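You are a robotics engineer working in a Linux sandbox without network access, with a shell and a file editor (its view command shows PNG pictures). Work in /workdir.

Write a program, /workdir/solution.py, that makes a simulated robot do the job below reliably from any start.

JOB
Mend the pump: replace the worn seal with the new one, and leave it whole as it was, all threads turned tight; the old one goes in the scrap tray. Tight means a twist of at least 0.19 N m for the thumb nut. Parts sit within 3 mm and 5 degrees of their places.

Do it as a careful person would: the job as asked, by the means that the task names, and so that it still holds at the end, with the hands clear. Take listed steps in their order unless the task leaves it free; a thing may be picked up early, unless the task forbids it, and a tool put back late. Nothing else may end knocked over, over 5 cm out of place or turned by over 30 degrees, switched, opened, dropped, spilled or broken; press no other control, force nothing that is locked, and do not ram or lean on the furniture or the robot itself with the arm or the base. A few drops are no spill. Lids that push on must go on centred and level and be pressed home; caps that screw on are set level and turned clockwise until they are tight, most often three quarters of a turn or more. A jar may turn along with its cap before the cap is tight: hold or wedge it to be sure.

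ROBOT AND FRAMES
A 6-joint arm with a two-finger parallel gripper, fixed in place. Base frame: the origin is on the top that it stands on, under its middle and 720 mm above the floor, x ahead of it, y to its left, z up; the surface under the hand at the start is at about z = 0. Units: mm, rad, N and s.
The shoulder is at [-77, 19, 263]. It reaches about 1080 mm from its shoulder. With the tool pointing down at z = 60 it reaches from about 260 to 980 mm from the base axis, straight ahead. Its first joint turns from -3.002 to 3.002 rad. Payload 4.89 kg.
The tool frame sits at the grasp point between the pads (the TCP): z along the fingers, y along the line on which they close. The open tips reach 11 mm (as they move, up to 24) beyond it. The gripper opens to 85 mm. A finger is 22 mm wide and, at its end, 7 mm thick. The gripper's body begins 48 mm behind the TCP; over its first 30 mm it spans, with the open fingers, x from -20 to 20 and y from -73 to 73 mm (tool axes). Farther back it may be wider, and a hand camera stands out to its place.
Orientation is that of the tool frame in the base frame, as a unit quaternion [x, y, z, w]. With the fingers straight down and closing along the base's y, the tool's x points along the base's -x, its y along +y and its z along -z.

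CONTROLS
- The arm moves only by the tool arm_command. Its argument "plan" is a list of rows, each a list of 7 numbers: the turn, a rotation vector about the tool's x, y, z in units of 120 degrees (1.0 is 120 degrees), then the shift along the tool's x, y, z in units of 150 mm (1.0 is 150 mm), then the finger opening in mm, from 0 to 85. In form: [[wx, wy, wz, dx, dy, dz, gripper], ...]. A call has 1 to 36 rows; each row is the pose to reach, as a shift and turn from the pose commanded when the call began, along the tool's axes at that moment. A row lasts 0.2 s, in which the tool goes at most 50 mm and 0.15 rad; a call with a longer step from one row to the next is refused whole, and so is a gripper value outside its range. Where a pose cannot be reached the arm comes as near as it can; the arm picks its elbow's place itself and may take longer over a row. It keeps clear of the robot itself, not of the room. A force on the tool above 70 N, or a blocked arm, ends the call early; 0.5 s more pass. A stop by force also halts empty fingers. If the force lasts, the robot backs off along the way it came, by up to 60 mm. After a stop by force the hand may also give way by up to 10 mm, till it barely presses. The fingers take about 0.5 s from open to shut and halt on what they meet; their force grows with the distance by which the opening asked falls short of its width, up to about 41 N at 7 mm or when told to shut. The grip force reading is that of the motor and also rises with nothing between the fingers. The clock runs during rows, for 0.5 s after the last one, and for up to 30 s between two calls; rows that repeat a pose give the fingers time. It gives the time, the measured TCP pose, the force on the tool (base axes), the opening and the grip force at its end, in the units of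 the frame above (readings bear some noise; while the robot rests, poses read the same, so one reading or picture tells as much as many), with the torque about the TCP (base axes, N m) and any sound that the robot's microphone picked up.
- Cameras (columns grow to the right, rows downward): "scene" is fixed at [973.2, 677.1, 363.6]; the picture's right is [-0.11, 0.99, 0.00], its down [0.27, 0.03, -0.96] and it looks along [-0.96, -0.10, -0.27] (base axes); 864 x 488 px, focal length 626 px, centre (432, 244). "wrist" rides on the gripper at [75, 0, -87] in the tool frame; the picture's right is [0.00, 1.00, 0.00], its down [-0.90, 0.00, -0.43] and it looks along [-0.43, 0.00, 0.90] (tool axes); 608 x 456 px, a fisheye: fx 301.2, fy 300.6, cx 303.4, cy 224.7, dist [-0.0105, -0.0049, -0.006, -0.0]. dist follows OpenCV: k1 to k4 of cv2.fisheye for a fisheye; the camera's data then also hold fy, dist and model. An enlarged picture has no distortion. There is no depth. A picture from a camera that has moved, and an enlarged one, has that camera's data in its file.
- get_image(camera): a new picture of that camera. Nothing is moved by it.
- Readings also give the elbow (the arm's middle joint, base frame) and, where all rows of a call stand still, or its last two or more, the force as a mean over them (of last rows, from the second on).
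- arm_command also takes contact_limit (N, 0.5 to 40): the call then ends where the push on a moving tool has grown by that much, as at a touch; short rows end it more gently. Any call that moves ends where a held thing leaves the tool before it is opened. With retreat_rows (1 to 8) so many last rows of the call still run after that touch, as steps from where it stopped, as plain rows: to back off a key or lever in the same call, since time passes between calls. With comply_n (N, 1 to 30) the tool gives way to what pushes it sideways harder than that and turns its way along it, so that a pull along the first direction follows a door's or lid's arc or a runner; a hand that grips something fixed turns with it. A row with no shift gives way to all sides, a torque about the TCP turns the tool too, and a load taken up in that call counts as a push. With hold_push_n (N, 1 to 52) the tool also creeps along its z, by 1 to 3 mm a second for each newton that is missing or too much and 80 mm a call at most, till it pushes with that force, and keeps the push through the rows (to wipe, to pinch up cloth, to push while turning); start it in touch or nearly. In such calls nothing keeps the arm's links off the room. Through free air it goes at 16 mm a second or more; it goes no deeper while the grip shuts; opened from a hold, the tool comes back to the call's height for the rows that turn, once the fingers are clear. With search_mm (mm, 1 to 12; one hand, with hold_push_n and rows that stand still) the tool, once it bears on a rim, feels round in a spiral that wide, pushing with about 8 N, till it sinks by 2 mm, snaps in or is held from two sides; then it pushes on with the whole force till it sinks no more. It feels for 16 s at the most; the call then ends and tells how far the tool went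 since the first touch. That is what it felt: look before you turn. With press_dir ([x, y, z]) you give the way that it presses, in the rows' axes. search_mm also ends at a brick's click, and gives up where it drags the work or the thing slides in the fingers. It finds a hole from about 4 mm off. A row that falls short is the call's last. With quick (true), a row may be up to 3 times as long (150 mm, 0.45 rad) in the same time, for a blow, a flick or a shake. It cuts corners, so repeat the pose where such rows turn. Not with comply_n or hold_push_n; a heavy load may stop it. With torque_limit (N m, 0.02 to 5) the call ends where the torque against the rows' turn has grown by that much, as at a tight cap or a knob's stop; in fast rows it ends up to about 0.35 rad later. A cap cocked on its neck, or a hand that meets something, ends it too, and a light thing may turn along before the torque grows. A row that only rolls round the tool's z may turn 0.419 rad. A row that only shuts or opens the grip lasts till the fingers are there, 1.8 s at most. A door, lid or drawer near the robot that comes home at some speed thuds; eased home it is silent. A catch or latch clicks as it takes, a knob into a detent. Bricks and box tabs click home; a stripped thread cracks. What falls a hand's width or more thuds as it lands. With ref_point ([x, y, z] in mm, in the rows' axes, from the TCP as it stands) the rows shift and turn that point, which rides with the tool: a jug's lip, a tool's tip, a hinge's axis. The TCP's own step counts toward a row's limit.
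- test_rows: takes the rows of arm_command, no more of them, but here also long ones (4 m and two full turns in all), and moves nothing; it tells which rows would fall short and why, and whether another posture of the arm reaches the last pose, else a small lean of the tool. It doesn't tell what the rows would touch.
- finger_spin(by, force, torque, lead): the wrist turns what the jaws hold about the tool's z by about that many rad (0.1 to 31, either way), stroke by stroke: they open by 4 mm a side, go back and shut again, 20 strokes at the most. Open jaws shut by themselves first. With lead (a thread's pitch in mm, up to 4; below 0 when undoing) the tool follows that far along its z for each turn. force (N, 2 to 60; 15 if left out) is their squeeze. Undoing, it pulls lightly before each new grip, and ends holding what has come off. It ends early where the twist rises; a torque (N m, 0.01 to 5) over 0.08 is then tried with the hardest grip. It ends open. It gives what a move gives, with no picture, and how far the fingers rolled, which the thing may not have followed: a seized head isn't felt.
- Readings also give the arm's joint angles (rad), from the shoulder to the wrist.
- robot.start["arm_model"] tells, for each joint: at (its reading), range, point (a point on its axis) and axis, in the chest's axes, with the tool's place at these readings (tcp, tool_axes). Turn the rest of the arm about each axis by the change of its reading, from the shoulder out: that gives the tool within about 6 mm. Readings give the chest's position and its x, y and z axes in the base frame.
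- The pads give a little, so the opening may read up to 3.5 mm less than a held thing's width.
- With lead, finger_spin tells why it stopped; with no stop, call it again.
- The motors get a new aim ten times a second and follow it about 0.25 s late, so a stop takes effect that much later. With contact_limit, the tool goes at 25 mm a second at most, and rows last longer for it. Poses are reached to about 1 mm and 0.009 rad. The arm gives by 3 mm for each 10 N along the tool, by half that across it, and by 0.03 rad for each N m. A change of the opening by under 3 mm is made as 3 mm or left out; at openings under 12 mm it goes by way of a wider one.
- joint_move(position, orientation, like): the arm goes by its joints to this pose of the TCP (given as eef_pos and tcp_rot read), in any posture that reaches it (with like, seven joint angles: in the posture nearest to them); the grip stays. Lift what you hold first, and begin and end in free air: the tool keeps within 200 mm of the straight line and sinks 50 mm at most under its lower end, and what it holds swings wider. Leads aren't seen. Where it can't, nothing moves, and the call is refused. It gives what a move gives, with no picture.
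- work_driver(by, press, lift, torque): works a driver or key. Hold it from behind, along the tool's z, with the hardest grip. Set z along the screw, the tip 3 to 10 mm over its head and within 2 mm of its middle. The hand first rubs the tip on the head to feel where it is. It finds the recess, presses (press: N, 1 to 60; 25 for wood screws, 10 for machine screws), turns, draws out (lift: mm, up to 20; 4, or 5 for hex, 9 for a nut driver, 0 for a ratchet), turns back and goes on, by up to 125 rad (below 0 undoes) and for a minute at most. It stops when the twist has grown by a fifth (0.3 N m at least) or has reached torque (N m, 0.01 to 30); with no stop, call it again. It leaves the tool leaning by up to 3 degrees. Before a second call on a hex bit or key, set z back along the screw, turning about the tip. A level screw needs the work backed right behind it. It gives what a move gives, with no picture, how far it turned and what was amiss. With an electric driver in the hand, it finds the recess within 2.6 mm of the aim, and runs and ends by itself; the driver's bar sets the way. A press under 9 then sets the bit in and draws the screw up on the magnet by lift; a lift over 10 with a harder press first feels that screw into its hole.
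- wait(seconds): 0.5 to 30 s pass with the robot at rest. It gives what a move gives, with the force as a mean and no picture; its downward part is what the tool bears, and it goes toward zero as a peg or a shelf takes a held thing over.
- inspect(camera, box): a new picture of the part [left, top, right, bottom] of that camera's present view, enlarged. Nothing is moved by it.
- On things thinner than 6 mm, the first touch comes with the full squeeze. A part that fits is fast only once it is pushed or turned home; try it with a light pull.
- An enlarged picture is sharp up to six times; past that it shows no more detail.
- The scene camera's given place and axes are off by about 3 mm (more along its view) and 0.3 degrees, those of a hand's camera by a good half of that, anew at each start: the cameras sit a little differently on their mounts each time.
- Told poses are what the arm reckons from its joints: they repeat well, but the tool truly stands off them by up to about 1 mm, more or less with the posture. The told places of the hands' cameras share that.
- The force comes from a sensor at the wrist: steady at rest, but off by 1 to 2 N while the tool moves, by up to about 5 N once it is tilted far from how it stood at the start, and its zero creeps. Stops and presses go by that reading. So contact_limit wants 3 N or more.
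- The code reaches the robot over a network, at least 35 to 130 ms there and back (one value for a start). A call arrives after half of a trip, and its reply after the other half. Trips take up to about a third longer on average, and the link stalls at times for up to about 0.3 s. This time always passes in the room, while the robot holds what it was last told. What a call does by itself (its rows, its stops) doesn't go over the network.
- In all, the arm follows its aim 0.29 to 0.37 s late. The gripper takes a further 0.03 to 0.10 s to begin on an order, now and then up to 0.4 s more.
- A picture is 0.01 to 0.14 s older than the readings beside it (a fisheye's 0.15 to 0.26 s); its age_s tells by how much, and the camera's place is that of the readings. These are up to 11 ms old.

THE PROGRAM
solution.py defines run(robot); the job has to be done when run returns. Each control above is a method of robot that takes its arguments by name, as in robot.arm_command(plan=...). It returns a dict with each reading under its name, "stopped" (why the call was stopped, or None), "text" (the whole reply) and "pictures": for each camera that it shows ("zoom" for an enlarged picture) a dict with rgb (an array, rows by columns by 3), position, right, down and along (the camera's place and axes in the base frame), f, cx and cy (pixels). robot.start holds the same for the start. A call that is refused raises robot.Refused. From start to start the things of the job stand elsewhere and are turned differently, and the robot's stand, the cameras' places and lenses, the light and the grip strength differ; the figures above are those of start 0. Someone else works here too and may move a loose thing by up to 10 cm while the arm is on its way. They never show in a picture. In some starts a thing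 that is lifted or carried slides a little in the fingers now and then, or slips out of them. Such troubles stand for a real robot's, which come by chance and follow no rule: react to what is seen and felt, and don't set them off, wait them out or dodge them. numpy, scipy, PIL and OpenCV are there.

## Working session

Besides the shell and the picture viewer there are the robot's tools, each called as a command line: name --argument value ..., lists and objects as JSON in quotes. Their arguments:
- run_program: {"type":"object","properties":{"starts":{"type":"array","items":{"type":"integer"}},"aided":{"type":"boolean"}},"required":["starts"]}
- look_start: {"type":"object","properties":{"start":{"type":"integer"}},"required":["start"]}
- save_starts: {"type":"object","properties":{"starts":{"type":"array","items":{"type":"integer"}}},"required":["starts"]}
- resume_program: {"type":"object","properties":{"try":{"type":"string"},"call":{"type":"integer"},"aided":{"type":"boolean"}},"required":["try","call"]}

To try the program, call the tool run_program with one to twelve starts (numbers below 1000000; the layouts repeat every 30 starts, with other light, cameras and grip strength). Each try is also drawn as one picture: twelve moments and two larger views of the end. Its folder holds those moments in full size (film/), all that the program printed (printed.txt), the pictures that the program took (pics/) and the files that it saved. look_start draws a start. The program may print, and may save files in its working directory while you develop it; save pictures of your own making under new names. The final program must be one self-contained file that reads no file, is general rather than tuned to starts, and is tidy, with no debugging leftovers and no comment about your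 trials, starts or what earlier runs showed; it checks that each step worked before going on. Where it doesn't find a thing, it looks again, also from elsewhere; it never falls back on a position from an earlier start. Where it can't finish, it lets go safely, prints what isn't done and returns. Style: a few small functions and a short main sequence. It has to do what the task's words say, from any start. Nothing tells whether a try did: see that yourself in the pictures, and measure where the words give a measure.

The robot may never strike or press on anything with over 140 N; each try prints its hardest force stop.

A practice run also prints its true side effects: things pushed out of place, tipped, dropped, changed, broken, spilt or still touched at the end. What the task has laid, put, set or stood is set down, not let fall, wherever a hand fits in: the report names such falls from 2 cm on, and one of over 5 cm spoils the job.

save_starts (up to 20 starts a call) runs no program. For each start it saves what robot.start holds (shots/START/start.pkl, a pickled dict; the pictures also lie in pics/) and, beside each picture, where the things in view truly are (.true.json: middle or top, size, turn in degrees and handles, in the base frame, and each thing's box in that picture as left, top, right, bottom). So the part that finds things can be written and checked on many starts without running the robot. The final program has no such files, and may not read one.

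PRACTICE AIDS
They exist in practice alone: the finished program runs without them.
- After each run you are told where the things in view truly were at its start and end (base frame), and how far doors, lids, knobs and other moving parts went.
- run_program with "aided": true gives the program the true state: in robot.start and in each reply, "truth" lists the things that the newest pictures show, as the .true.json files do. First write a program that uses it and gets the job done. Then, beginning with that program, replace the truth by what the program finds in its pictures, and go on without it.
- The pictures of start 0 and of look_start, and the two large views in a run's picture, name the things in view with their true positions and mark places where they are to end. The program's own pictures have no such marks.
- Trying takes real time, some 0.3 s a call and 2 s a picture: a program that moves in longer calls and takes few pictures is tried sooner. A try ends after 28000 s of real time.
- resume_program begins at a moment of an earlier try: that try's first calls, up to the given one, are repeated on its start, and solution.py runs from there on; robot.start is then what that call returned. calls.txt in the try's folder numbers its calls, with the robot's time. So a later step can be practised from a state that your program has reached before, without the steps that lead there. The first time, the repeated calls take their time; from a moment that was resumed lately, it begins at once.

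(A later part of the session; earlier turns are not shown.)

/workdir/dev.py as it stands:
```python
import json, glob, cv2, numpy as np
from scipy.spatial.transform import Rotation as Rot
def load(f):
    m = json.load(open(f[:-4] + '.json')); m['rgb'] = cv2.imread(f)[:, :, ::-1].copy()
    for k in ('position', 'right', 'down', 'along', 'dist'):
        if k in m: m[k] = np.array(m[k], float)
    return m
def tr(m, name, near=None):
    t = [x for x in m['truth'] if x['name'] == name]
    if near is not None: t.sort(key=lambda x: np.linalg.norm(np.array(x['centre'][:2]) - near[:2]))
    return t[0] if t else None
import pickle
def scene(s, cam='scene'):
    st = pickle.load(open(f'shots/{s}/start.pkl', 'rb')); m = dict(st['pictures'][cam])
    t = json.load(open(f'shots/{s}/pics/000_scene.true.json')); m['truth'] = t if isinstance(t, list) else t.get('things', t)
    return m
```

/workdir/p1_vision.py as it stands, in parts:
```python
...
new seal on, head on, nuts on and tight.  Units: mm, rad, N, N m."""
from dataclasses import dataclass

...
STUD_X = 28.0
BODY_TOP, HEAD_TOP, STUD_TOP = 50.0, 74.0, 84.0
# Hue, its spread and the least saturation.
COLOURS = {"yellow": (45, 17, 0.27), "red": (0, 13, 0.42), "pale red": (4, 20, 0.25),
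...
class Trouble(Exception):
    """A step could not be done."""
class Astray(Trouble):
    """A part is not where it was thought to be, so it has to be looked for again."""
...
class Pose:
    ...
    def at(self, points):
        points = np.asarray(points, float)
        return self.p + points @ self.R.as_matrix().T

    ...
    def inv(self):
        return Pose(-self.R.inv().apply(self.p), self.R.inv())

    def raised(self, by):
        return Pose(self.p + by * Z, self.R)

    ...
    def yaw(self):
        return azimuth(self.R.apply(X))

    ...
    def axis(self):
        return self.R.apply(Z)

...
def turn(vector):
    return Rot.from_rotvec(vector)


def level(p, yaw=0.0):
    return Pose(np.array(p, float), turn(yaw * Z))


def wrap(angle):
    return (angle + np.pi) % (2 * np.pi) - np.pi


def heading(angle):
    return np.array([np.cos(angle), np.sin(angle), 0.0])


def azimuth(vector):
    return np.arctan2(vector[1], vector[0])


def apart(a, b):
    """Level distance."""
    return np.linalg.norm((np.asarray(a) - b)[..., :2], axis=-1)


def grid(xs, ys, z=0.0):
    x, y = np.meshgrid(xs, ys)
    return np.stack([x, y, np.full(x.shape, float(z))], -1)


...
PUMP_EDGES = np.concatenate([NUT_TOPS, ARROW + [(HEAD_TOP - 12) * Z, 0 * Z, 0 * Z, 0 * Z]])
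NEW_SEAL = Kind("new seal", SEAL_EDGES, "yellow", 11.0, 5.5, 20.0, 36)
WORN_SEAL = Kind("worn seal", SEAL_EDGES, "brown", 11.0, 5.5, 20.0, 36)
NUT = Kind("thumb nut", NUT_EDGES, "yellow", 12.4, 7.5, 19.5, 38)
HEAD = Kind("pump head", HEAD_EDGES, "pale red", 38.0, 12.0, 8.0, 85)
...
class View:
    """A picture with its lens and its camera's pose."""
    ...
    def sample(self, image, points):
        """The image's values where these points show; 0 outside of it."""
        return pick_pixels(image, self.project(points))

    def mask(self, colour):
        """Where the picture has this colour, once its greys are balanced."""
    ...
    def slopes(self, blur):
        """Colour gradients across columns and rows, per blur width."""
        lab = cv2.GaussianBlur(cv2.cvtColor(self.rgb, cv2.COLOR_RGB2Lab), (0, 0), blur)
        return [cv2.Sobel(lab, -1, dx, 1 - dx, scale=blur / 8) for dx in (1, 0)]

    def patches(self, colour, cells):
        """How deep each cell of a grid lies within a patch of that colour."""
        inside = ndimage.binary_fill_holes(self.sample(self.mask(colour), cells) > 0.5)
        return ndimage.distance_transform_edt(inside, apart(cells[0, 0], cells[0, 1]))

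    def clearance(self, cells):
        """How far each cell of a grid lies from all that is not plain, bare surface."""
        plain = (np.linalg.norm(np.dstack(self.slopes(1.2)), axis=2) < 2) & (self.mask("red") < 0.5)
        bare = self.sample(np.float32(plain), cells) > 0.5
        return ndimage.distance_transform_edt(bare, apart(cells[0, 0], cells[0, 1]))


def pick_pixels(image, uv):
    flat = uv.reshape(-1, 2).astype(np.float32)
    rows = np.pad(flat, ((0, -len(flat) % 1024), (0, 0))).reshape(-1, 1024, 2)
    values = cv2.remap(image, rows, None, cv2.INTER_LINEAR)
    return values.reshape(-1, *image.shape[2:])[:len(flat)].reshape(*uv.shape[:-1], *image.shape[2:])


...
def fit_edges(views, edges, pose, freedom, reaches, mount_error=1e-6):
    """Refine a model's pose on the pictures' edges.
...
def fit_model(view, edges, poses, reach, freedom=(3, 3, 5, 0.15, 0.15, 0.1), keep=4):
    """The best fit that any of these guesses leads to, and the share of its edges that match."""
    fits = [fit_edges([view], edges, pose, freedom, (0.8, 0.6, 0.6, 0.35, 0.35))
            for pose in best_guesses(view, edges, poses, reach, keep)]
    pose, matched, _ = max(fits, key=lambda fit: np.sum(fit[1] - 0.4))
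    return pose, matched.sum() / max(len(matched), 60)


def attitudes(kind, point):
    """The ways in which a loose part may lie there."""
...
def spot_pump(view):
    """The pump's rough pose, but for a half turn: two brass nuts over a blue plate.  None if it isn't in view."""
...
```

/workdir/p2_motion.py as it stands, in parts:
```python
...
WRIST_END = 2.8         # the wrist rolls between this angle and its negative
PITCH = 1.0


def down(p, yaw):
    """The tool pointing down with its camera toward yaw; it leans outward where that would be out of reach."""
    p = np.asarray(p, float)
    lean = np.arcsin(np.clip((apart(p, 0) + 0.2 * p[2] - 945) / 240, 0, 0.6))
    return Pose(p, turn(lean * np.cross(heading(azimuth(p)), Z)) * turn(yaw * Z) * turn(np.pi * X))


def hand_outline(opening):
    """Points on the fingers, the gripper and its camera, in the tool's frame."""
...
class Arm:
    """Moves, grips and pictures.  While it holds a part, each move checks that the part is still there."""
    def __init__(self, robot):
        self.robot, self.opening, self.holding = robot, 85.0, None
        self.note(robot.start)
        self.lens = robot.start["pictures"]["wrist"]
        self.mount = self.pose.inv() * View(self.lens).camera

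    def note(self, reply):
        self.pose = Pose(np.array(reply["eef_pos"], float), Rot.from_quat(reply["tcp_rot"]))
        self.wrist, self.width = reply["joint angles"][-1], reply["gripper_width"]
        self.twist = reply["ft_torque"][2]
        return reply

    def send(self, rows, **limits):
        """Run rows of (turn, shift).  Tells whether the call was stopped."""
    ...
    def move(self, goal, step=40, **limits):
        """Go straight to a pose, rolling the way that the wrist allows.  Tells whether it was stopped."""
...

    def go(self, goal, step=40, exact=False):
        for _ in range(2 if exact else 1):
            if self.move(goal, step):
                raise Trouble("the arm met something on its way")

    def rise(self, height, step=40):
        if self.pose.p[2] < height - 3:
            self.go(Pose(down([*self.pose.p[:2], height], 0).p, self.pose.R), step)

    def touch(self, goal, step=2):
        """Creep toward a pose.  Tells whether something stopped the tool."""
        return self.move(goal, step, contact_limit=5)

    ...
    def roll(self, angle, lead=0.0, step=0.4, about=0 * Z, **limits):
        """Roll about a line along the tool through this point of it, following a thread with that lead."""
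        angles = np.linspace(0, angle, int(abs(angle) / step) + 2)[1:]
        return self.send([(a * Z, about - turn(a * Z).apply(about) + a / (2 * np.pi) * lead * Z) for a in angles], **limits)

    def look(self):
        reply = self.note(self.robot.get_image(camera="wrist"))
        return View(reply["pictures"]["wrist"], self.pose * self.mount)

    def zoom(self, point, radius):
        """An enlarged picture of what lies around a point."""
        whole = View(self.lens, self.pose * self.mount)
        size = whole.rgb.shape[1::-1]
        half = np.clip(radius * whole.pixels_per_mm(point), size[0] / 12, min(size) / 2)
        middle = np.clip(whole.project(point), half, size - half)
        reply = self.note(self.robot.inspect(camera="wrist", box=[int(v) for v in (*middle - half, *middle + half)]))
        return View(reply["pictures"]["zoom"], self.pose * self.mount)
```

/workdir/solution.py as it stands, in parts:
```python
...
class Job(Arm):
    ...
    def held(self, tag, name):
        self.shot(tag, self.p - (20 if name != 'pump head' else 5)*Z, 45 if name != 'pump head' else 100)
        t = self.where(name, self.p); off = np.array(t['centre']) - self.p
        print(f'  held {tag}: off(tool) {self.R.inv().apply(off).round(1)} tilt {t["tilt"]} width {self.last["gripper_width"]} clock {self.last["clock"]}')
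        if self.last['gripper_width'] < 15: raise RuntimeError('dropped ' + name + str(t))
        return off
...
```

```bash
cd /workdir; python3 - <<'E'
s = open('p1_vision.py').read()
a = s.index('    def clearance(self, cells):'); b = s.index('def pick_pixels')
s = s[:a] + '''    def bare(self):
        """Where the picture shows plain surface."""
        return np.float32((np.linalg.norm(np.dstack(self.slopes(1.2)), axis=2) < 2) & (self.mask("red") < 0.5))


''' + s[b:]
s = s.replace("return ndimage.distance_transform_edt(inside, apart(cells[0, 0], cells[0, 1]))", "return ndimage.distance_transform_edt(inside, CELL)")
s = s.replace("# Hue, its spread", "PLUNGER_TOP, NUT_TIGHT, NUT_LOOSE = 66.0, 81.5, 87.7\nPITCH = 1.0\nCELL = 2.0              # the mesh of the bench's map\n# Hue, its spread")
open('p1_vision.py','w').write(s)
s = open('p2_motion.py').read()
s = s.replace("PITCH = 1.0\n", "HOVER, OUTLOOK = 125.0, 300.0    # the TCP's heights for carrying over the pump and for looking around\n")
s = s.replace('''    def rise(self, height, step=40):
        if self.pose.p[2] < height - 3:
            self.go(Pose(down([*self.pose.p[:2], height], 0).p, self.pose.R), step)
''', '''    def rise(self, height):
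        if self.pose.p[2] < height - 3:
            self.go(self.pose.raised(height - self.pose.p[2]))

    def hover(self, goal):
        """Go up and across, till the tool is above a pose."""
        self.rise(HOVER)
        self.go(goal.raised(max(HOVER - goal.p[2], 0)))
''')
s = s.replace('''    def go(self, goal, step=40, exact=False):
        for _ in range(2 if exact else 1):
            if self.move(goal, step):''', '''    def go(self, goal, exact=False):
        for _ in range(2 if exact else 1):
            if self.move(goal):''')
open('p2_motion.py','w').write(s)
E
cat > p3_job.py <<'E'


# ---------------------------------------------------------------- finding things

# Blocks in the pump's frame, mirrored in x: middle x, half length, half width, top.
BASE_BLOCKS = [(0, 75, 50, 10), (0, 40, 23, BODY_TOP)]
HEAD_BLOCKS = [(0, 38, 18, HEAD_TOP)]
PIN_BLOCKS = [(0, 5, 5, PLUNGER_TOP), (STUD_X, 3, 3, STUD_TOP)]
FITTING_BLOCKS = [(0, 8, 27, 70), (STUD_X, 13, 13, HEAD_TOP + 15)]
# Where the camera goes to look around, in the pump's frame.
OUTLOOKS = [(0, -150), (0, 30), (-180, -60), (180, -60), (-150, -240), (150, -240)]


def search_views(arm):
    """The scene camera's picture, then the hand camera's from places round the base."""
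    yield View(arm.robot.get_image(camera="scene")["pictures"]["scene"])
    start = azimuth(arm.pose.p)
    for swing in (0, -0.5, 0.5, 0):
        arm.go(down(450 * heading(start + swing) + (OUTLOOK + 50) * Z, start + swing + np.pi))
        yield arm.look()
        yield View(arm.robot.get_image(camera="scene")["pictures"]["scene"])


def find_pump(arm):
    """The pump's pose to a few mm, checked from above."""
    arm.rise(OUTLOOK + 30)
    for view in search_views(arm):
        guess = spot_pump(view)
        if guess:
            arm.go(down(guess.p + (OUTLOOK + 30) * Z, azimuth(guess.p) + np.pi))
            guess = spot_pump(arm.look()) or guess
            poses = [level(guess.p, guess.yaw + flip + off) for flip in (0, np.pi) for off in np.arange(-0.2, 0.21, 0.04)]
            pose, share = fit_model(arm.zoom(guess.p + STUD_TOP * Z, 65), PUMP_EDGES, poses, 14, (4, 4, 5, 0, 0, 0.05))
            if share > 0.55:
                return level([*pose.p[:2], 0], pose.yaw)
    raise Trouble("the pump was not found")


def calibrate(arm, pump):
    """Look at the pump from two sides: that fixes both its pose and the camera's place on the hand."""
    for off in (0, 0.5, -0.5):
        views = []
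        for side in (np.pi / 2, -np.pi / 2):
            arm.go(down(pump.p + (HOVER + 10) * Z, pump.yaw + side + off), exact=True)
            views.append(arm.zoom(pump.p + STUD_TOP * Z, 62))
        pose, matched, offset = fit_edges(views, PUMP_EDGES, pump, (3, 3, 0, 0, 0, 0.03),
                                          (4, 3, 3, 2, 1.5, 1, 0.6, 0.6, 0.35, 0.35), mount_error=2.0)
        if matched.mean() > 0.65:
            arm.mount = arm.mount * Pose(offset)
            return pose
    raise Trouble("the pump could not be measured")


class Bench:
    """What stands where, as far as it has been seen."""

    def __init__(self, arm):
        self.arm = arm
        self.pump = calibrate(arm, find_pump(arm))
        self.front = self.pump.yaw - np.pi / 2
        self.studs = self.pump.at([-STUD_X * X, STUD_X * X])
        self.cells = self.pump.at(grid(np.arange(-420, 420, CELL), np.arange(-330, 170, CELL)))
        self.head_on = True
        self.overview = self.tray = None
        self.fitted, self.blocked = [], []

    def height(self, points, blocks, margin=0.0):
        x, y, _ = np.moveaxis(abs(self.pump.inv().at(points)), -1, 0)
        return np.max([top * (abs(x - middle) < long + margin) * (y < wide + margin)
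                       for middle, long, wide, top in blocks], 0)

    def ground(self, points):
        return self.height(points, BASE_BLOCKS + HEAD_BLOCKS * self.head_on)

    def look_from(self, x, y):
        """Put the camera high over this place of the pump's frame, keeping the hand well before the leaflet."""
        self.arm.hover(down(self.pump.at([x, min(y + self.arm.mount.p[0], 110), OUTLOOK]), self.front))

    def views(self):
        for number, place in enumerate(OUTLOOKS):
            self.look_from(*place)
            view = self.arm.look()
            if number == 0:
                self.overview = view
            yield view

    def blobs(self, view, kind):
        """The middles of the patches that have this part's colour and about its size."""
        cells = self.cells + (self.ground(self.cells) + kind.half)[..., None] * Z
        depth = view.patches(kind.colour, cells)
        least = 3 if kind is HEAD else 6
        peaks, count = ndimage.label((depth == ndimage.maximum_filter(depth, 11)) & (depth > least) & (depth < 20))
        return [cells[peaks == k + 1].mean(0) for k in range(count)]

    def measure(self, kind, point):
        """The pose of the part at about this point, or None if it is not there."""
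        reach = 5 + kind.radius / 4
        view = self.arm.zoom(point, kind.radius + reach + 12)
        pose, share = fit_model(view, kind.edges, attitudes(kind, point), reach)
        return pose if share > 0.6 else None

    def find(self, kind, near=None):
        """The part's pose, seen alike from two places, which a drawing of it would not be."""
        for view in self.views():
            points = sorted(self.blobs(view, kind), key=lambda p: apart(p, self.pump.p if near is None else near))
            if near is not None and (kind is HEAD or kind is WORN_SEAL):
                points.insert(0, near)
            for point in [p for p in points if all(apart(p, taken) > 15 for taken in self.fitted)][:6]:
                first = self.measure(kind, point)
                if first:
                    self.look_from(*self.pump.inv().at(first.p)[:2])
                    second = self.measure(kind, first.p)
                    if second and np.linalg.norm(second.p - first.p) < 10:
                        return second
        raise Trouble(f"the {kind.name} was not found")

    def spot_tray(self, view):
        """The middle of the scrap tray's floor, or None if it is not in view."""
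        depth = view.patches("red", self.cells + 14 * Z)
        return self.cells[depth > 0.8 * depth.max()].mean(0) + 4 * Z if depth.max() > 28 else None

    def find_tray(self):
        for view in self.views():
            self.tray = self.spot_tray(view)
            if self.tray is not None:
                return self.tray
        raise Trouble("the scrap tray was not found")

    def free_spot(self, kind):
        """Bare bench in front of the pump, with room for the part and the fingers."""
        room = ndimage.distance_transform_edt(self.overview.sample(self.overview.bare(), self.cells) > 0.5, CELL)
        x, y, _ = np.moveaxis(self.pump.inv().at(self.cells), -1, 0)
        cost = np.hypot(x, y + 130) + 10 * np.maximum(kind.opening / 2 + 32 - room, 0)
        cost[(y > -105) | (y < -230) | (abs(apart(self.cells, 0) - 630) > 260) | (room < kind.opening / 2 + 10)] = np.inf
        if np.isinf(cost.min()):
            raise Trouble(f"there is no room for the {kind.name}")
        return self.cells.reshape(-1, 3)[cost.argmin()]

    def crowding(self, tool, kind, part):
        """How awkward this pose of the hand is: near the pump, the leaflet behind it or the wrist's stop."""
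        points = tool.at(hand_outline(kind.opening))
        pump = self.height(points, BASE_BLOCKS + PIN_BLOCKS + (HEAD_BLOCKS + FITTING_BLOCKS) * self.head_on, 3)
        leaflet = 2 * (self.pump.inv().at(points)[:, 1] - max(70, self.pump.inv().at(part)[1] + 13))
        again = sum(apart(tool.p, old.p) < 10 and abs(np.sin(tool.yaw - old.yaw)) < 0.5 for old in self.blocked)
        return (0.2 * np.clip(np.maximum(pump, leaflet) - points[:, 2], 0, 10).sum() + 20 * again
                + 20 * (np.cos(tool.yaw - azimuth(tool.p)) > 0.85) - np.cos(tool.yaw - self.front))


# ---------------------------------------------------------------- handling parts

def grasps(kind, part, front):
    """Tool poses that would grip a part.  One that leans is met half way and gripped across its level diameter."""
    if kind is HEAD:
        return [down(part.p + kind.grip * Z, part.yaw + side) for side in (-np.pi / 2, np.pi / 2)]
    if np.sin(part.tilt) < 0.25:
        return [down(part.p + kind.grip * Z, front + yaw) for yaw in np.arange(12) * np.pi / 6]
    lean = min(part.tilt / 2, 0.5)
    return [down(part.p, azimuth(way * part.axis)) * Pose(0 * Z, turn(-way * lean * Y)) * Pose(-kind.grip * Z)
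            for way in (1, -1)]


def choose_grasp(bench, kind, part):
    view = bench.arm.look()
    bare = view.bare()
    across = np.arange(kind.radius + 5, kind.opening / 2 + 10)
    pads = grid(np.arange(-12, 13), np.append(across, -across), kind.grip)
    return min(grasps(kind, part, bench.front), key=lambda tool:
               bench.crowding(tool, kind, part.p) + 30 * (1 - view.sample(bare, tool.at(pads)).mean()))


def grip_on(bench, kind, part):
    arm = bench.arm
    tool = choose_grasp(bench, kind, part)
    arm.opening = kind.opening
    arm.hover(tool)
    arm.go(tool.raised(25), exact=True)
    if arm.touch(tool) and arm.pose.p[2] > tool.p[2] + 3:
        bench.blocked.append(tool)
        raise Astray(f"the fingers met something beside the {kind.name}")
    arm.grip(0, kind)


def lift(arm):
    """Draw the gripped part up off whatever pins it sits on."""
    if arm.move(arm.pose.raised(38), step=5, contact_limit=20):
        kind = arm.holding
        arm.grip(kind.opening)
        raise Astray(f"the {kind.name} is stuck")
    arm.rise(HOVER)


def look_in_hand(arm):
    """Measure how the part sits in the fingers now."""
    kind, was = arm.holding, arm.held
    view = arm.zoom(arm.pose.at(was.p), kind.radius + 18)
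    view.camera = arm.mount
    poses = [Pose(was.p + deeper * Z, turn(swing * Y) * was.R) for deeper in (-4, 0, 4) for swing in np.arange(-4, 5) * 0.2]
    pose, share = fit_model(view, kind.edges, poses, 8, (3, 1, 4, 0.03, 0.15, 0.02))
    if share < 0.5:
        raise Astray(f"the {kind.name} cannot be made out in the fingers")
    arm.held = pose


def held_lean(arm):
    return np.arctan2(-arm.held.axis[0], -arm.held.axis[2])


def aim(arm, place, yaw):
    """The tool's pose that stands the held part upright at a place, the head with its front toward yaw."""
    spin = azimuth(arm.held.R.apply(-Y)) if arm.holding is HEAD else 0.0
    grip = Pose(arm.held.p, turn(np.clip(held_lean(arm), -0.55, 0.55) * Y) * turn(spin * Z))
    return down(place, yaw) * grip.inv()


def release(arm):
    arm.grip(arm.holding.opening)
    arm.rise(HOVER)


def set_down(bench, floor):
    """Stand the held part on this point of the bench or the tray."""
    arm, kind = bench.arm, bench.arm.holding
    place = floor + kind.half * Z
    yaws = [bench.front] if kind is HEAD else bench.front + np.arange(12) * np.pi / 6
    tool = min((aim(arm, place, yaw) for yaw in yaws), key=lambda t: bench.crowding(t, kind, place))
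    arm.hover(tool)
    arm.go(tool.raised(22))
    if not arm.touch(tool.raised(-12)):
        raise Trouble(f"nothing bears the {kind.name}")
    release(arm)


def park(bench):
    set_down(bench, bench.free_spot(bench.arm.holding))


def scrap(bench):
    """Lay the held part in the tray, checking from above that the tray still stands there."""
    arm = bench.arm
    for _ in range(3):
        arm.hover(down(bench.tray + HOVER * Z, bench.front))
        seen, expected = bench.spot_tray(arm.look()), bench.tray
        if seen is None:
            break
        bench.tray = seen
        if apart(seen, expected) < 20:
            return set_down(bench, seen)
    raise Astray("the scrap tray has moved")


def seat(bench, place, yaw, pin_top):
    """Lower the held part over its pins until it bears at its place."""
    arm, kind = bench.arm, bench.arm.holding
    depth = pin_top - (place[2] - kind.half)

    def too_high():
        return arm.pose.at(arm.held.p)[2] - place[2] > min(depth / 2, 4)

    for _ in range(3):
        arm.hover(aim(arm, place, yaw))
        look_in_hand(arm)
        if abs(held_lean(arm)) > 0.15 or abs(arm.held.p[0]) > 5:
            raise Astray(f"the {kind.name} sits askew in the fingers")
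        tool = aim(arm, place, yaw)
        arm.go(tool.raised(depth + 5), exact=True)
        arm.touch(tool.raised(-5))
        if too_high():
            arm.send([(0 * Z, 0 * Z)] * 3, hold_push_n=8, search_mm=2.5)
        if not too_high():
            return
        lift(arm)
    raise Astray(f"the {kind.name} does not go on")


# ---------------------------------------------------------------- threads

def regrip(arm, stud, height, wrist):
    """Let go of the nut at this height on its stud, roll the wrist back and grip it again."""
    arm.grip(NUT.opening - 4)
    arm.roll(wrist - arm.wrist)
    arm.go(down(stud + (height + NUT.grip + 0.5) * Z, arm.pose.yaw))
    arm.grip(0, NUT)


def comes_off(arm):
    return not arm.touch(arm.pose.raised(8), step=1)


def unscrew(bench, stud, height):
    """Turn a nut up its stud, stroke by stroke, until a light pull lifts it."""
    arm = bench.arm
    arm.opening = NUT.opening
    arm.hover(down(stud + HOVER * Z, bench.front))
    arm.go(down(stud + HOVER * Z, bench.front))
    for _ in range(14):
        regrip(arm, stud, min(height, NUT_LOOSE), WRIST_END)
        arm.roll(-WRIST_END - arm.wrist, PITCH)
        height += PITCH * WRIST_END / np.pi
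        if height > NUT_LOOSE - 0.5 and comes_off(arm):
            return
    raise Trouble("a thumb nut does not come undone")


def final_twist(arm, stud, height):
    """Twist a nut that has met the head in small steps.  Tells whether it is tight."""
    regrip(arm, stud, height, 0.0)
    most = 0.0
    for _ in range(16):
        arm.roll(0.04)
        most = max(most, arm.twist)
        if most > 0.31:
            break
    return most > 0.24


def screw_on(bench, stud):
    """Set the held nut on its stud, run it down and turn it tight."""
    arm = bench.arm
    seat(bench, stud + NUT_LOOSE * Z, bench.front, STUD_TOP)
    height, about = NUT_LOOSE, arm.held.p
    for _ in range(12):
        start = arm.wrist
        met = arm.roll(WRIST_END - start, PITCH, 0.4 if height > NUT_TIGHT + 1.3 else 0.17, about, torque_limit=0.1)
        height, about = max(height - PITCH * (arm.wrist - start) / (2 * np.pi), NUT_TIGHT), 0 * Z
        if met and final_twist(arm, stud, height):
            return release(arm)
        regrip(arm, stud, height, -WRIST_END)
    if comes_off(arm):
        raise Astray("the thumb nut has not caught its thread")
    raise Trouble("a thumb nut does not turn tight")


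# ---------------------------------------------------------------- the job

def take(bench, kind, part):
    """Pick a part up from where it was seen, unscrewing a nut that is on a stud."""
    arm = bench.arm
    stud = min(bench.studs, key=lambda s: apart(s, part.p))
    if kind is NUT and apart(stud, part.p) < 4:
        unscrew(bench, stud, max(NUT_TIGHT, part.p[2] - 2.5))
        arm.held = Pose((NUT.grip + 0.5) * Z, turn(np.pi * X))
    else:
        part = Pose(np.append(part.p[:2], max(part.p[2], bench.ground(part.p) + kind.half)), part.R)
        grip_on(bench, kind, part)
        arm.held = arm.pose.inv() * part
    lift(arm)
    look_in_hand(arm)


def put_aside(bench):
    if bench.arm.holding:
        lift(bench.arm)
        park(bench)


def bring(bench, kind, near, deliver, arrived):
    """Take a part and deliver it, again if need be, until it is seen to have arrived.  Gives its place."""
    arm = bench.arm
    for _ in range(8):
        part = bench.find(kind, near)
        if arrived(part):
            return part.p
        try:
            take(bench, kind, part)
            deliver()
        except Astray as astray:
            print(f"Trying again: {astray}.")
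            with suppress(Astray):
                put_aside(bench)
        near = np.append(arm.pose.p[:2], bench.ground(arm.pose.p) + kind.half)
    raise Trouble(f"the {kind.name} could not be brought to its place")


def take_off(bench, kind, place):
    return bring(bench, kind, place, lambda: park(bench), lambda part: part.p[2] < 35)


def sits_at(part, place):
    return np.linalg.norm(part.p - place) < 3 and part.tilt < 0.1


def put_on(bench, kind, near, place, yaw, pin_top):
    def deliver():
        seat(bench, place, yaw, pin_top)
        release(bench.arm)

    bring(bench, kind, near, deliver,
          lambda part: sits_at(part, place) and (kind is not HEAD or abs(wrap(part.yaw - bench.pump.yaw)) < 0.08))


def scrap_worn_seal(bench, near):
    return bring(bench, WORN_SEAL, near, lambda: scrap(bench),
                 lambda part: apart(part.p, bench.find_tray()) < 50 and part.p[2] < 22)


def check_pump(bench):
    """Both nuts have to stand as low as they did at first, with the arrow between them pointing back."""
    arm, pump = bench.arm, bench.pump
    arm.hover(down(pump.p + (HOVER + 10) * Z, bench.front))
    pose, share = fit_model(arm.zoom(pump.p + STUD_TOP * Z, 62), PUMP_EDGES, [pump], 2, (2, 2, 2, 0, 0.02, 0.02))
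    if share < 0.6 or np.linalg.norm(pose.p - pump.p) > 1.5:
        raise Trouble("the pump does not look as it did")


def mend(bench):
    """The steps of the job; each is named once it is done."""
    seal_seat = bench.pump.at((BODY_TOP + NEW_SEAL.half) * Z)
    head_seat = bench.pump.at((BODY_TOP + HEAD.half) * Z)
    nuts = [take_off(bench, NUT, stud + NUT_TIGHT * Z) for stud in bench.studs]
    yield
    bench.head_on = False
    head = take_off(bench, HEAD, head_seat)
    yield
    scrap_worn_seal(bench, seal_seat)
    yield
    put_on(bench, NEW_SEAL, None, seal_seat, bench.front - np.pi / 2, PLUNGER_TOP)
    yield
    put_on(bench, HEAD, head, head_seat, bench.front, STUD_TOP)
    bench.head_on = True
    yield
    for stud, nut in zip(bench.studs, nuts):
        bring(bench, NUT, nut, lambda: screw_on(bench, stud), lambda part: sits_at(part, stud + NUT_TIGHT * Z))
        bench.fitted.append(stud)
    check_pump(bench)
    yield


def withdraw(arm, bench):
    """Set down what is still held, open the fingers and go up."""
    with suppress(Trouble, arm.robot.Refused):
        if bench:
            put_aside(bench)
    with suppress(Trouble, arm.robot.Refused):
        if arm.holding:
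            arm.touch(arm.pose.raised(-arm.pose.p[2]), step=4)
            arm.grip(arm.holding.opening)
        arm.rise(HOVER)
        arm.go(down([*arm.pose.p[:2], OUTLOOK], arm.pose.yaw))


def run(robot):
    arm, bench = Arm(robot), None
    steps = ["nuts off", "head off", "worn seal in the scrap tray", "new seal on", "head on", "nuts on and tight"]
    try:
        bench = Bench(arm)
        for _ in mend(bench):
            steps.pop(0)
        print("The pump is mended.")
    except (Trouble, robot.Refused) as trouble:
        print(f"Stopped: {trouble}.  Not done: {', '.join(steps)}.")
    withdraw(arm, bench)
E
sed -i 's/^from dataclasses import dataclass/from contextlib import suppress\nfrom dataclasses import dataclass/' p1_vision.py
sed -i 's/self.robot, self.opening, self.holding = robot, 85.0, None/self.robot, self.opening = robot, 85.0\n        self.holding = self.held = None     # the kind of part in the fingers, and its pose in the tool'"'"'s frame/' p2_motion.py
cat > devtail.py <<'E'


# ---- dev tracing
np.set_printoptions(precision=1, suppress=True, linewidth=200)
_A = {}
def _f(x):
    if isinstance(x, Pose): return f'<{x.p} y{np.degrees(x.yaw):.1f} t{np.degrees(x.tilt):.1f}>'
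    if isinstance(x, Kind): return x.name
    if isinstance(x, (np.ndarray, bool, int, str, type(None))): return str(x)
    if isinstance(x, (float, np.floating)): return f'{x:.2f}'
    if isinstance(x, (tuple, list)) and len(x) < 7: return '(' + ' '.join(map(_f, x)) + ')'
    return ''
def _log(*a):
    with open('trace.txt', 'a') as f: print(_A.get('clock'), f'c{_A.get("n", 0)}', *a, file=f)
def _trace(owner, name, args=True, extra=None):
    fn = owner[name] if isinstance(owner, dict) else getattr(owner, name)
    def g(*a, **k):
        try: r = fn(*a, **k)
        except Trouble as e:
            _log(name, 'RAISED', e); raise
        _log(name, *([_f(x) for x in a] if args else []), '->', _f(r), extra(*a) if extra else ''); return r
    if isinstance(owner, dict): owner[name] = g
    else: setattr(owner, name, g)
_note = Arm.note
def _n(self, reply):
    _A['clock'] = reply['clock']; _A['arm'] = self; _A['n'] = _A.get('n', -1) + 1
    t = reply.get('text', '')
    if reply.get('stopped') or 'out of reach' in t or 'sound' in t or 'search' in t or 'felt' in t:
        _log('   !', ' | '.join(l[:150] for l in t.split('\n') if not l.startswith(('chest', 'elbow', 'joint', 'mean', 'clock', 'tcp_rot'))))
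    return _note(self, reply)
Arm.note = _n
_G = globals()
_trace(_G, 'fit_model', False)
for _k in ('find_pump', 'bring', 'choose_grasp', 'set_down', 'unscrew', 'check_pump', 'grip_on'): _trace(_G, _k)
_trace(_G, 'calibrate', False, lambda a, p: f'mount {a.mount.p}')
_trace(_G, 'look_in_hand', False, lambda a: f'lean {np.degrees(held_lean(a)):.1f} w {a.width}')
_trace(_G, 'seat', True, lambda b, p, *_: f'err {b.arm.pose.at(b.arm.held.p) - p}')
_trace(_G, 'final_twist', True, lambda a, *_: f'twist {a.twist}')
for _k in ('find', 'spot_tray', 'blobs'): _trace(Bench, _k)
E
cat > build.sh <<'E'
#!/bin/bash
cd /workdir; cat p1_vision.py p2_motion.py p3_job.py > final.py
if [ "$1" = final ]; then cp final.py solution.py; else cat final.py devtail.py $1 > solution.py; fi
python3 -c "import solution" && wc -l solution.py
E
chmod +x build.sh; ./build.sh; cat > t6.py <<'E'
from dev import *
from final import *
for f in sorted(glob.glob('runs/012_start*/d*survey.png'))[:1]: pass
ims = []
for f in sorted(glob.glob('runs/012_start*/d01_survey.png')):
    m = load(f); v = View(m); ims.append((v.bare()*255).astype(np.uint8))
cv2.imwrite('v/a.png', np.vstack([np.hstack(ims[i:i+3]) for i in (0,3)]))
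E
python3 t6.py
```

```text
918 solution.py
```

View /workdir/v/a.png

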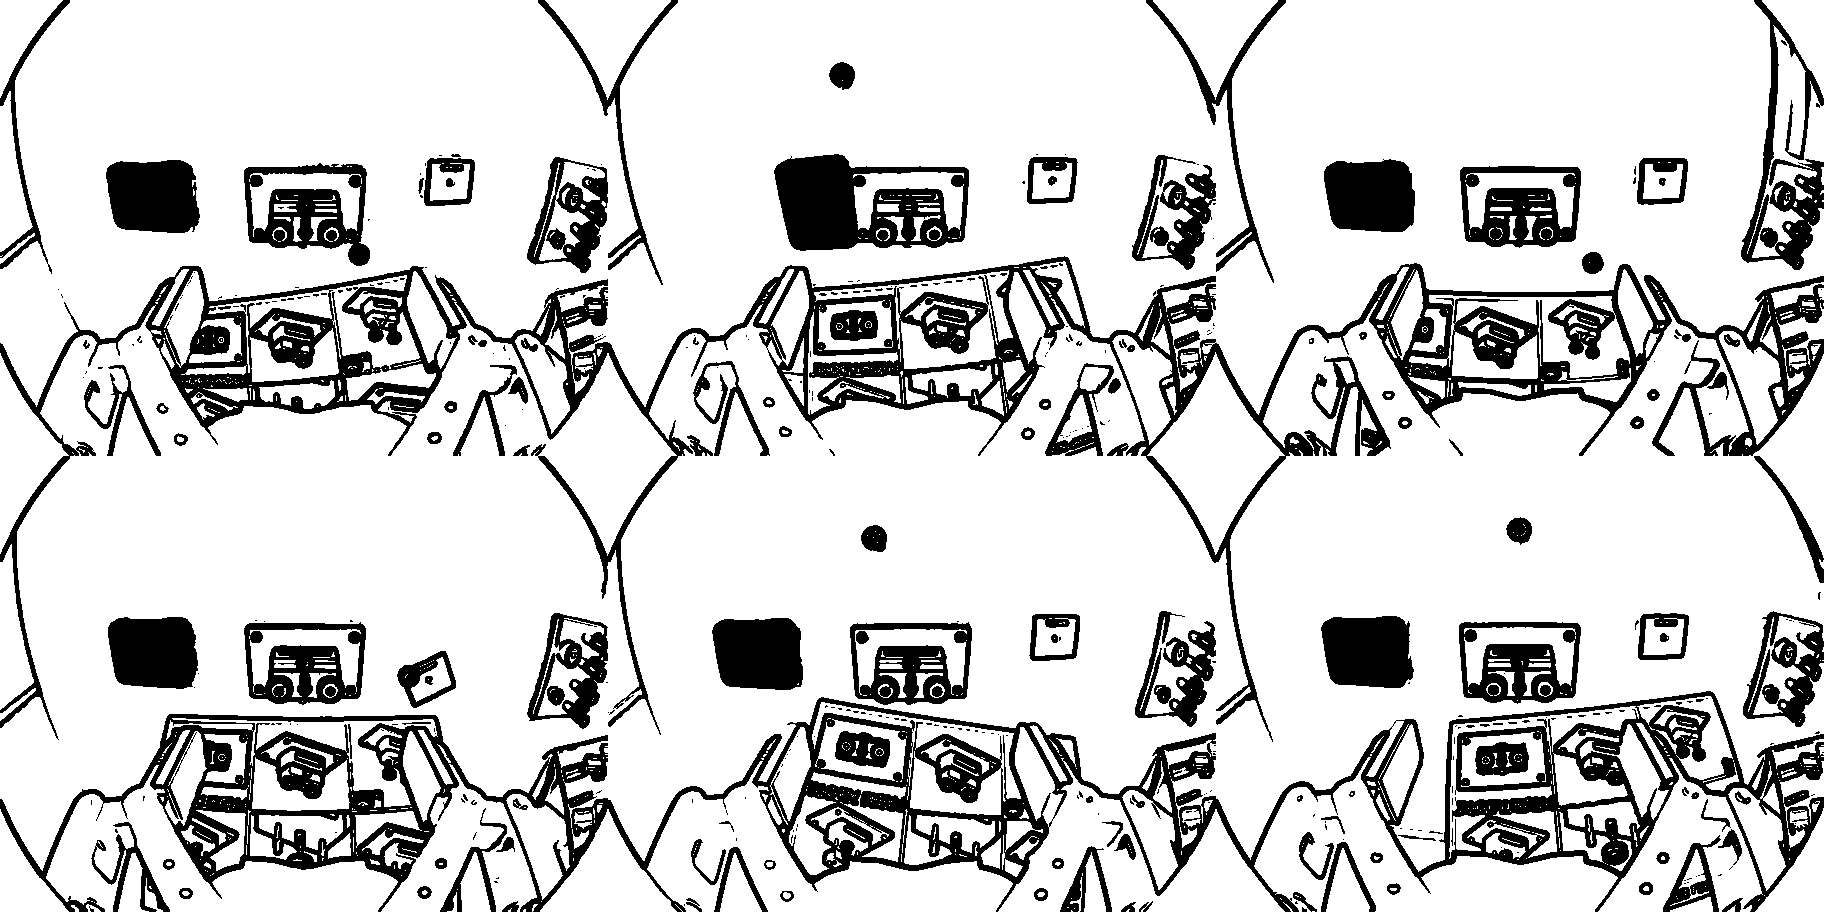

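```bash
cd /workdir; python3 - <<'E'
s = open('p3_job.py').read()
s = s.replace('''        self.arm.hover(down(self.pump.at([x, min''', '''        self.arm.rise(HOVER)
        self.arm.opening = 85
        self.arm.go(down(self.pump.at([x, min''')
open('p3_job.py','w').write(s)
E
./build.sh
```

```text
920 solution.py
```

run_program --starts '[30,51,43]'

```text
start 30: the program crashed; ended at 4 s after 4 calls; force stops 0; side effects: none; picture: runs/013_start30/film.png
truly, at the start (base frame, mm): new seal middle [203.0, 595.0, 16.0], turned 133.0 degrees; pump head middle [163.0, 615.0, 62.0], turned 45.0 degrees; thumb nut middle [143.0, 595.0, 82.0], turned 45.0 degrees; thumb nut middle [182.0, 635.0, 82.0], turned 45.0 degrees; scrap top [332.0, 757.0, 4.0], turned 42.0 degrees; seal rest middle [50.0, 445.0, 7.0], turned 49.0 degrees; vacuum gauge middle [-122.0, 274.0, 27.0], turned 45.0 degrees
truly, at the end (base frame, mm): new seal middle [203.0, 595.0, 16.0], turned 133.0 degrees; pump head middle [163.0, 615.0, 62.0], turned 45.0 degrees; thumb nut middle [143.0, 595.0, 82.0], turned 45.0 degrees; thumb nut middle [182.0, 635.0, 82.0], turned 45.0 degrees; scrap top [332.0, 757.0, 4.0], turned 42.0 degrees; leaflet middle [-13.0, 782.0, 133.0], turned 49.0 degrees; seal rest middle [50.0, 445.0, 7.0], turned 49.0 degrees; scrap tray middle [332.0, 757.0, 11.0], turned 42.0 degrees
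Traceback (most recent call last):
  File "solution.py", line 875, in run
    bench = Bench(arm)
  File "solution.py", line 487, in __init__
    self.pump = calibrate(arm, find_pump(arm))
                               ~~~~~~~~~^^^^^
  File "solution.py", line 899, in g
    try: r = fn(*a, **k)
             ~~^^^^^^^^^
  File "solution.py", line 459, in find_pump
    guess = spot_pump(arm.look()) or guess
                      ~~~~~~~~^^
  File "solution.py", line 418, in look
    reply = self.note(self.robot.get_image(camera="wrist"))
  File "solution.py", line 907, in _n
    _A['clock'] = reply['clock']; _A['arm'] = self; _A['n'] = _A.get('n', -1) + 1
                  ~~~~~^^^^^^^^^
KeyError: 'clock'

start 51: the program crashed; ended at 5 s after 4 calls; force stops 0; side effects: none; picture: runs/013_start51/film.png
truly, at the start (base frame, mm): new seal middle [248.0, 532.0, 11.0], turned 36.0 degrees; pump head middle [304.0, 757.0, 62.0], turned 45.0 degrees; thumb nut middle [284.0, 737.0, 82.0], turned 45.0 degrees; thumb nut middle [324.0, 776.0, 82.0], turned 45.0 degrees; scrap top [474.0, 898.0, 4.0], turned 42.0 degrees; red cartridge middle [-102.0, 448.0, 46.0], turned 45.0 degrees; bleed screw middle [-37.0, 472.0, 23.0], turned 45.0 degrees; yellow cartridge middle [-69.0, 416.0, 46.0], turned 45.0 degrees; yellow stopcock middle [-139.0, 407.0, 23.0], turned 45.0 degrees; green cartridge middle [-37.0, 383.0, 46.0], turned 45.0 degrees; vacuum gauge middle [19.0, 415.0, 27.0], turned 45.0 degrees; fittings holder middle [-53.0, 400.0, 8.0], turned 45.0 degrees; blue stopcock middle [-106.0, 375.0, 23.0], turned 45.0 degrees; blue cartridge middle [-4.0, 351.0, 46.0], turned 45.0 degrees; red stopcock middle [-74.0, 342.0, 23.0], turned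 45.0 degrees; green stopcock middle [-41.0, 310.0, 23.0], turned 45.0 degrees
truly, at the end (base frame, mm): new seal middle [248.0, 532.0, 11.0], turned 36.0 degrees; pump head middle [304.0, 757.0, 62.0], turned 45.0 degrees; thumb nut middle [284.0, 737.0, 82.0], turned 45.0 degrees; thumb nut middle [324.0, 776.0, 82.0], turned 45.0 degrees; scrap top [474.0, 898.0, 4.0], turned 42.0 degrees; leaflet middle [163.0, 937.0, 133.0], turned 36.0 degrees; seal rest middle [277.0, 566.0, 7.0], turned 76.0 degrees; scrap tray middle [474.0, 898.0, 11.0], turned 42.0 degrees
Traceback (most recent call last):
  File "solution.py", line 875, in run
    bench = Bench(arm)
  File "solution.py", line 487, in __init__
    self.pump = calibrate(arm, find_pump(arm))
                               ~~~~~~~~~^^^^^
  File "solution.py", line 899, in g
    try: r = fn(*a, **k)
             ~~^^^^^^^^^
  File "solution.py", line 459, in find_pump
    guess = spot_pump(arm.look()) or guess
                      ~~~~~~~~^^
  File "solution.py", line 418, in look
    reply = self.note(self.robot.get_image(camera="wrist"))
  File "solution.py", line 907, in _n
    _A['clock'] = reply['clock']; _A['arm'] = self; _A['n'] = _A.get('n', -1) + 1
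                  ~~~~~^^^^^^^^^
KeyError: 'clock'

start 43: the program crashed; ended at 3 s after 3 calls; force stops 0; side effects: none; picture: runs/013_start43/film.png
truly, at the start (base frame, mm): new seal middle [413.0, 619.0, 6.0], turned 165.0 degrees; pump head middle [233.0, 686.0, 62.0], turned 45.0 degrees; thumb nut middle [214.0, 666.0, 82.0], turned 45.0 degrees; thumb nut middle [253.0, 706.0, 82.0], turned 45.0 degrees; scrap top [326.0, 768.0, 4.0], turned 138.0 degrees; bleed screw middle [-108.0, 401.0, 23.0], turned 45.0 degrees; red cartridge middle [-173.0, 378.0, 46.0], turned 45.0 degrees; yellow cartridge middle [-140.0, 345.0, 46.0], turned 45.0 degrees; vacuum gauge middle [-52.0, 344.0, 27.0], turned 45.0 degrees; leaflet middle [41.0, 794.0, 133.0], turned 53.0 degrees; green cartridge middle [-107.0, 313.0, 46.0], turned 45.0 degrees; seal rest middle [120.0, 516.0, 7.0], turned 49.0 degrees; blue cartridge middle [-75.0, 280.0, 46.0], turned 45.0 degrees; fittings holder middle [-124.0, 329.0, 8.0], turned 45.0 degrees; yellow stopcock middle [-209.0, 337.0, 23.0], turned 45.0 degrees; blue stopcock middle [-177.0, 304.0, 23.0], turned 45.0 degrees
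truly, at the end (base frame, mm): new seal middle [413.0, 619.0, 6.0], turned 165.0 degrees; pump head middle [233.0, 686.0, 62.0], turned 45.0 degrees; thumb nut middle [214.0, 666.0, 82.0], turned 45.0 degrees; thumb nut middle [253.0, 706.0, 82.0], turned 45.0 degrees; scrap top [326.0, 768.0, 4.0], turned 138.0 degrees; leaflet middle [41.0, 794.0, 133.0], turned 53.0 degrees; scrap tray middle [326.0, 768.0, 11.0], turned 138.0 degrees; seal rest middle [120.0, 516.0, 7.0], turned 49.0 degrees
Traceback (most recent call last):
  File "solution.py", line 875, in run
    bench = Bench(arm)
  File "solution.py", line 487, in __init__
    self.pump = calibrate(arm, find_pump(arm))
                               ~~~~~~~~~^^^^^
  File "solution.py", line 899, in g
    try: r = fn(*a, **k)
             ~~^^^^^^^^^
  File "solution.py", line 459, in find_pump
    guess = spot_pump(arm.look()) or guess
                      ~~~~~~~~^^
  File "solution.py", line 418, in look
    reply = self.note(self.robot.get_image(camera="wrist"))
  File "solution.py", line 907, in _n
    _A['clock'] = reply['clock']; _A['arm'] = self; _A['n'] = _A.get('n', -1) + 1
                  ~~~~~^^^^^^^^^
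KeyError: 'clock'
```

```bash
cd /workdir; python3 - <<'E'
s = open('p2_motion.py').read()
s = s.replace('''        reply = self.note(self.robot.get_image(camera="wrist"))
''', '''        reply = self.robot.get_image(camera="wrist")
''')
s = s.replace('''        whole = View(self.lens''', '''        self.note(self.robot.wait(seconds=0.5))
        whole = View(self.lens''')
s = s.replace('''reply = self.note(self.robot.inspect(camera="wrist", box=[int(v) for v in (*middle - half, *middle + half)]))''', '''reply = self.robot.inspect(camera="wrist", box=[int(v) for v in (*middle - half, *middle + half)])''')
open('p2_motion.py','w').write(s)
E
./build.sh
```

```text
921 solution.py
```

run_program --starts '[30,51,43]'

```text
start 30: the program ran to its end; ended at 2575 s after 1382 calls; force stops 0; side effects: none; picture: runs/014_start30/film.png
truly, at the start (base frame, mm): new seal middle [203.0, 595.0, 16.0], turned 133.0 degrees; pump head middle [163.0, 615.0, 62.0], turned 45.0 degrees; thumb nut middle [143.0, 595.0, 82.0], turned 45.0 degrees; thumb nut middle [182.0, 635.0, 82.0], turned 45.0 degrees; scrap top [332.0, 757.0, 4.0], turned 42.0 degrees; seal rest middle [50.0, 445.0, 7.0], turned 49.0 degrees; vacuum gauge middle [-122.0, 274.0, 27.0], turned 45.0 degrees
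truly, at the end (base frame, mm): pump head middle [162.0, 615.0, 62.0], turned 45.0 degrees; thumb nut middle [143.0, 595.0, 82.0], turned -63.0 degrees; thumb nut middle [182.0, 635.0, 82.0], turned 174.0 degrees; worn seal middle [335.0, 755.0, 10.0], turned 105.0 degrees; scrap top [332.0, 757.0, 4.0], turned 42.0 degrees; leaflet middle [-13.0, 782.0, 133.0], turned 49.0 degrees; scrap tray middle [332.0, 757.0, 11.0], turned 42.0 degrees; seal rest middle [50.0, 445.0, 7.0], turned 49.0 degrees
Stopped: the thumb nut could not be brought to its place.  Not done: nuts on and tight.

start 51: the program ran to its end; ended at 3033 s after 1693 calls; force stops 0; side effects: none; picture: runs/014_start51/film.png
truly, at the start (base frame, mm): new seal middle [248.0, 532.0, 11.0], turned 36.0 degrees; pump head middle [304.0, 757.0, 62.0], turned 45.0 degrees; thumb nut middle [284.0, 737.0, 82.0], turned 45.0 degrees; thumb nut middle [324.0, 776.0, 82.0], turned 45.0 degrees; scrap top [474.0, 898.0, 4.0], turned 42.0 degrees; red cartridge middle [-102.0, 448.0, 46.0], turned 45.0 degrees; bleed screw middle [-37.0, 472.0, 23.0], turned 45.0 degrees; yellow cartridge middle [-69.0, 416.0, 46.0], turned 45.0 degrees; yellow stopcock middle [-139.0, 407.0, 23.0], turned 45.0 degrees; green cartridge middle [-37.0, 383.0, 46.0], turned 45.0 degrees; vacuum gauge middle [19.0, 415.0, 27.0], turned 45.0 degrees; fittings holder middle [-53.0, 400.0, 8.0], turned 45.0 degrees; blue stopcock middle [-106.0, 375.0, 23.0], turned 45.0 degrees; blue cartridge middle [-4.0, 351.0, 46.0], turned 45.0 degrees; red stopcock middle [-74.0, 342.0, 23.0], turned 45.0 degrees; green stopcock middle [-41.0, 310.0, 23.0], turned 45.0 degrees
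truly, at the end (base frame, mm): pump head middle [304.0, 756.0, 62.0], turned 44.0 degrees; thumb nut middle [284.0, 737.0, 82.0], turned -44.0 degrees; thumb nut middle [324.0, 776.0, 82.0], turned -125.0 degrees; worn seal middle [471.0, 899.0, 10.0], turned 104.0 degrees; scrap top [471.0, 895.0, 4.0], turned 42.0 degrees; leaflet middle [163.0, 937.0, 133.0], turned 36.0 degrees; scrap tray middle [471.0, 895.0, 11.0], turned 42.0 degrees; seal rest middle [275.0, 568.0, 7.0], turned 77.0 degrees
Trying again: the new seal sits askew in the fingers.
Trying again: the new seal is not in the fingers.
Stopped: the thumb nut could not be brought to its place.  Not done: nuts on and tight.

start 43: the program ran to its end; ended at 1032 s after 651 calls; force stops 0; side effects: pp nut0 on the floor; picture: runs/014_start43/film.png
truly, at the start (base frame, mm): new seal middle [413.0, 619.0, 6.0], turned 165.0 degrees; pump head middle [233.0, 686.0, 62.0], turned 45.0 degrees; thumb nut middle [214.0, 666.0, 82.0], turned 45.0 degrees; thumb nut middle [253.0, 706.0, 82.0], turned 45.0 degrees; scrap top [326.0, 768.0, 4.0], turned 138.0 degrees; bleed screw middle [-108.0, 401.0, 23.0], turned 45.0 degrees; red cartridge middle [-173.0, 378.0, 46.0], turned 45.0 degrees; yellow cartridge middle [-140.0, 345.0, 46.0], turned 45.0 degrees; vacuum gauge middle [-52.0, 344.0, 27.0], turned 45.0 degrees; leaflet middle [41.0, 794.0, 133.0], turned 53.0 degrees; green cartridge middle [-107.0, 313.0, 46.0], turned 45.0 degrees; seal rest middle [120.0, 516.0, 7.0], turned 49.0 degrees; blue cartridge middle [-75.0, 280.0, 46.0], turned 45.0 degrees; fittings holder middle [-124.0, 329.0, 8.0], turned 45.0 degrees; yellow stopcock middle [-209.0, 337.0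, 23.0], turned 45.0 degrees; blue stopcock middle [-177.0, 304.0, 23.0], turned 45.0 degrees
truly, at the end (base frame, mm): pump head middle [233.0, 686.0, 62.0], turned 45.0 degrees; thumb nut middle [214.0, 666.0, 82.0], turned 25.0 degrees; worn seal middle [333.0, 762.0, 10.0], turned -15.0 degrees; scrap top [326.0, 768.0, 4.0], turned 138.0 degrees; scrap tray middle [326.0, 768.0, 11.0], turned 138.0 degrees
Trying again: the thumb nut is not in the fingers.
Trying again: the thumb nut is not in the fingers.
Trying again: the thumb nut is not in the fingers.
Trying again: the thumb nut has not caught its thread.
Trying again: the thumb nut cannot be made out in the fingers.
Stopped: the thumb nut was not found.  Not done: nuts on and tight.
```

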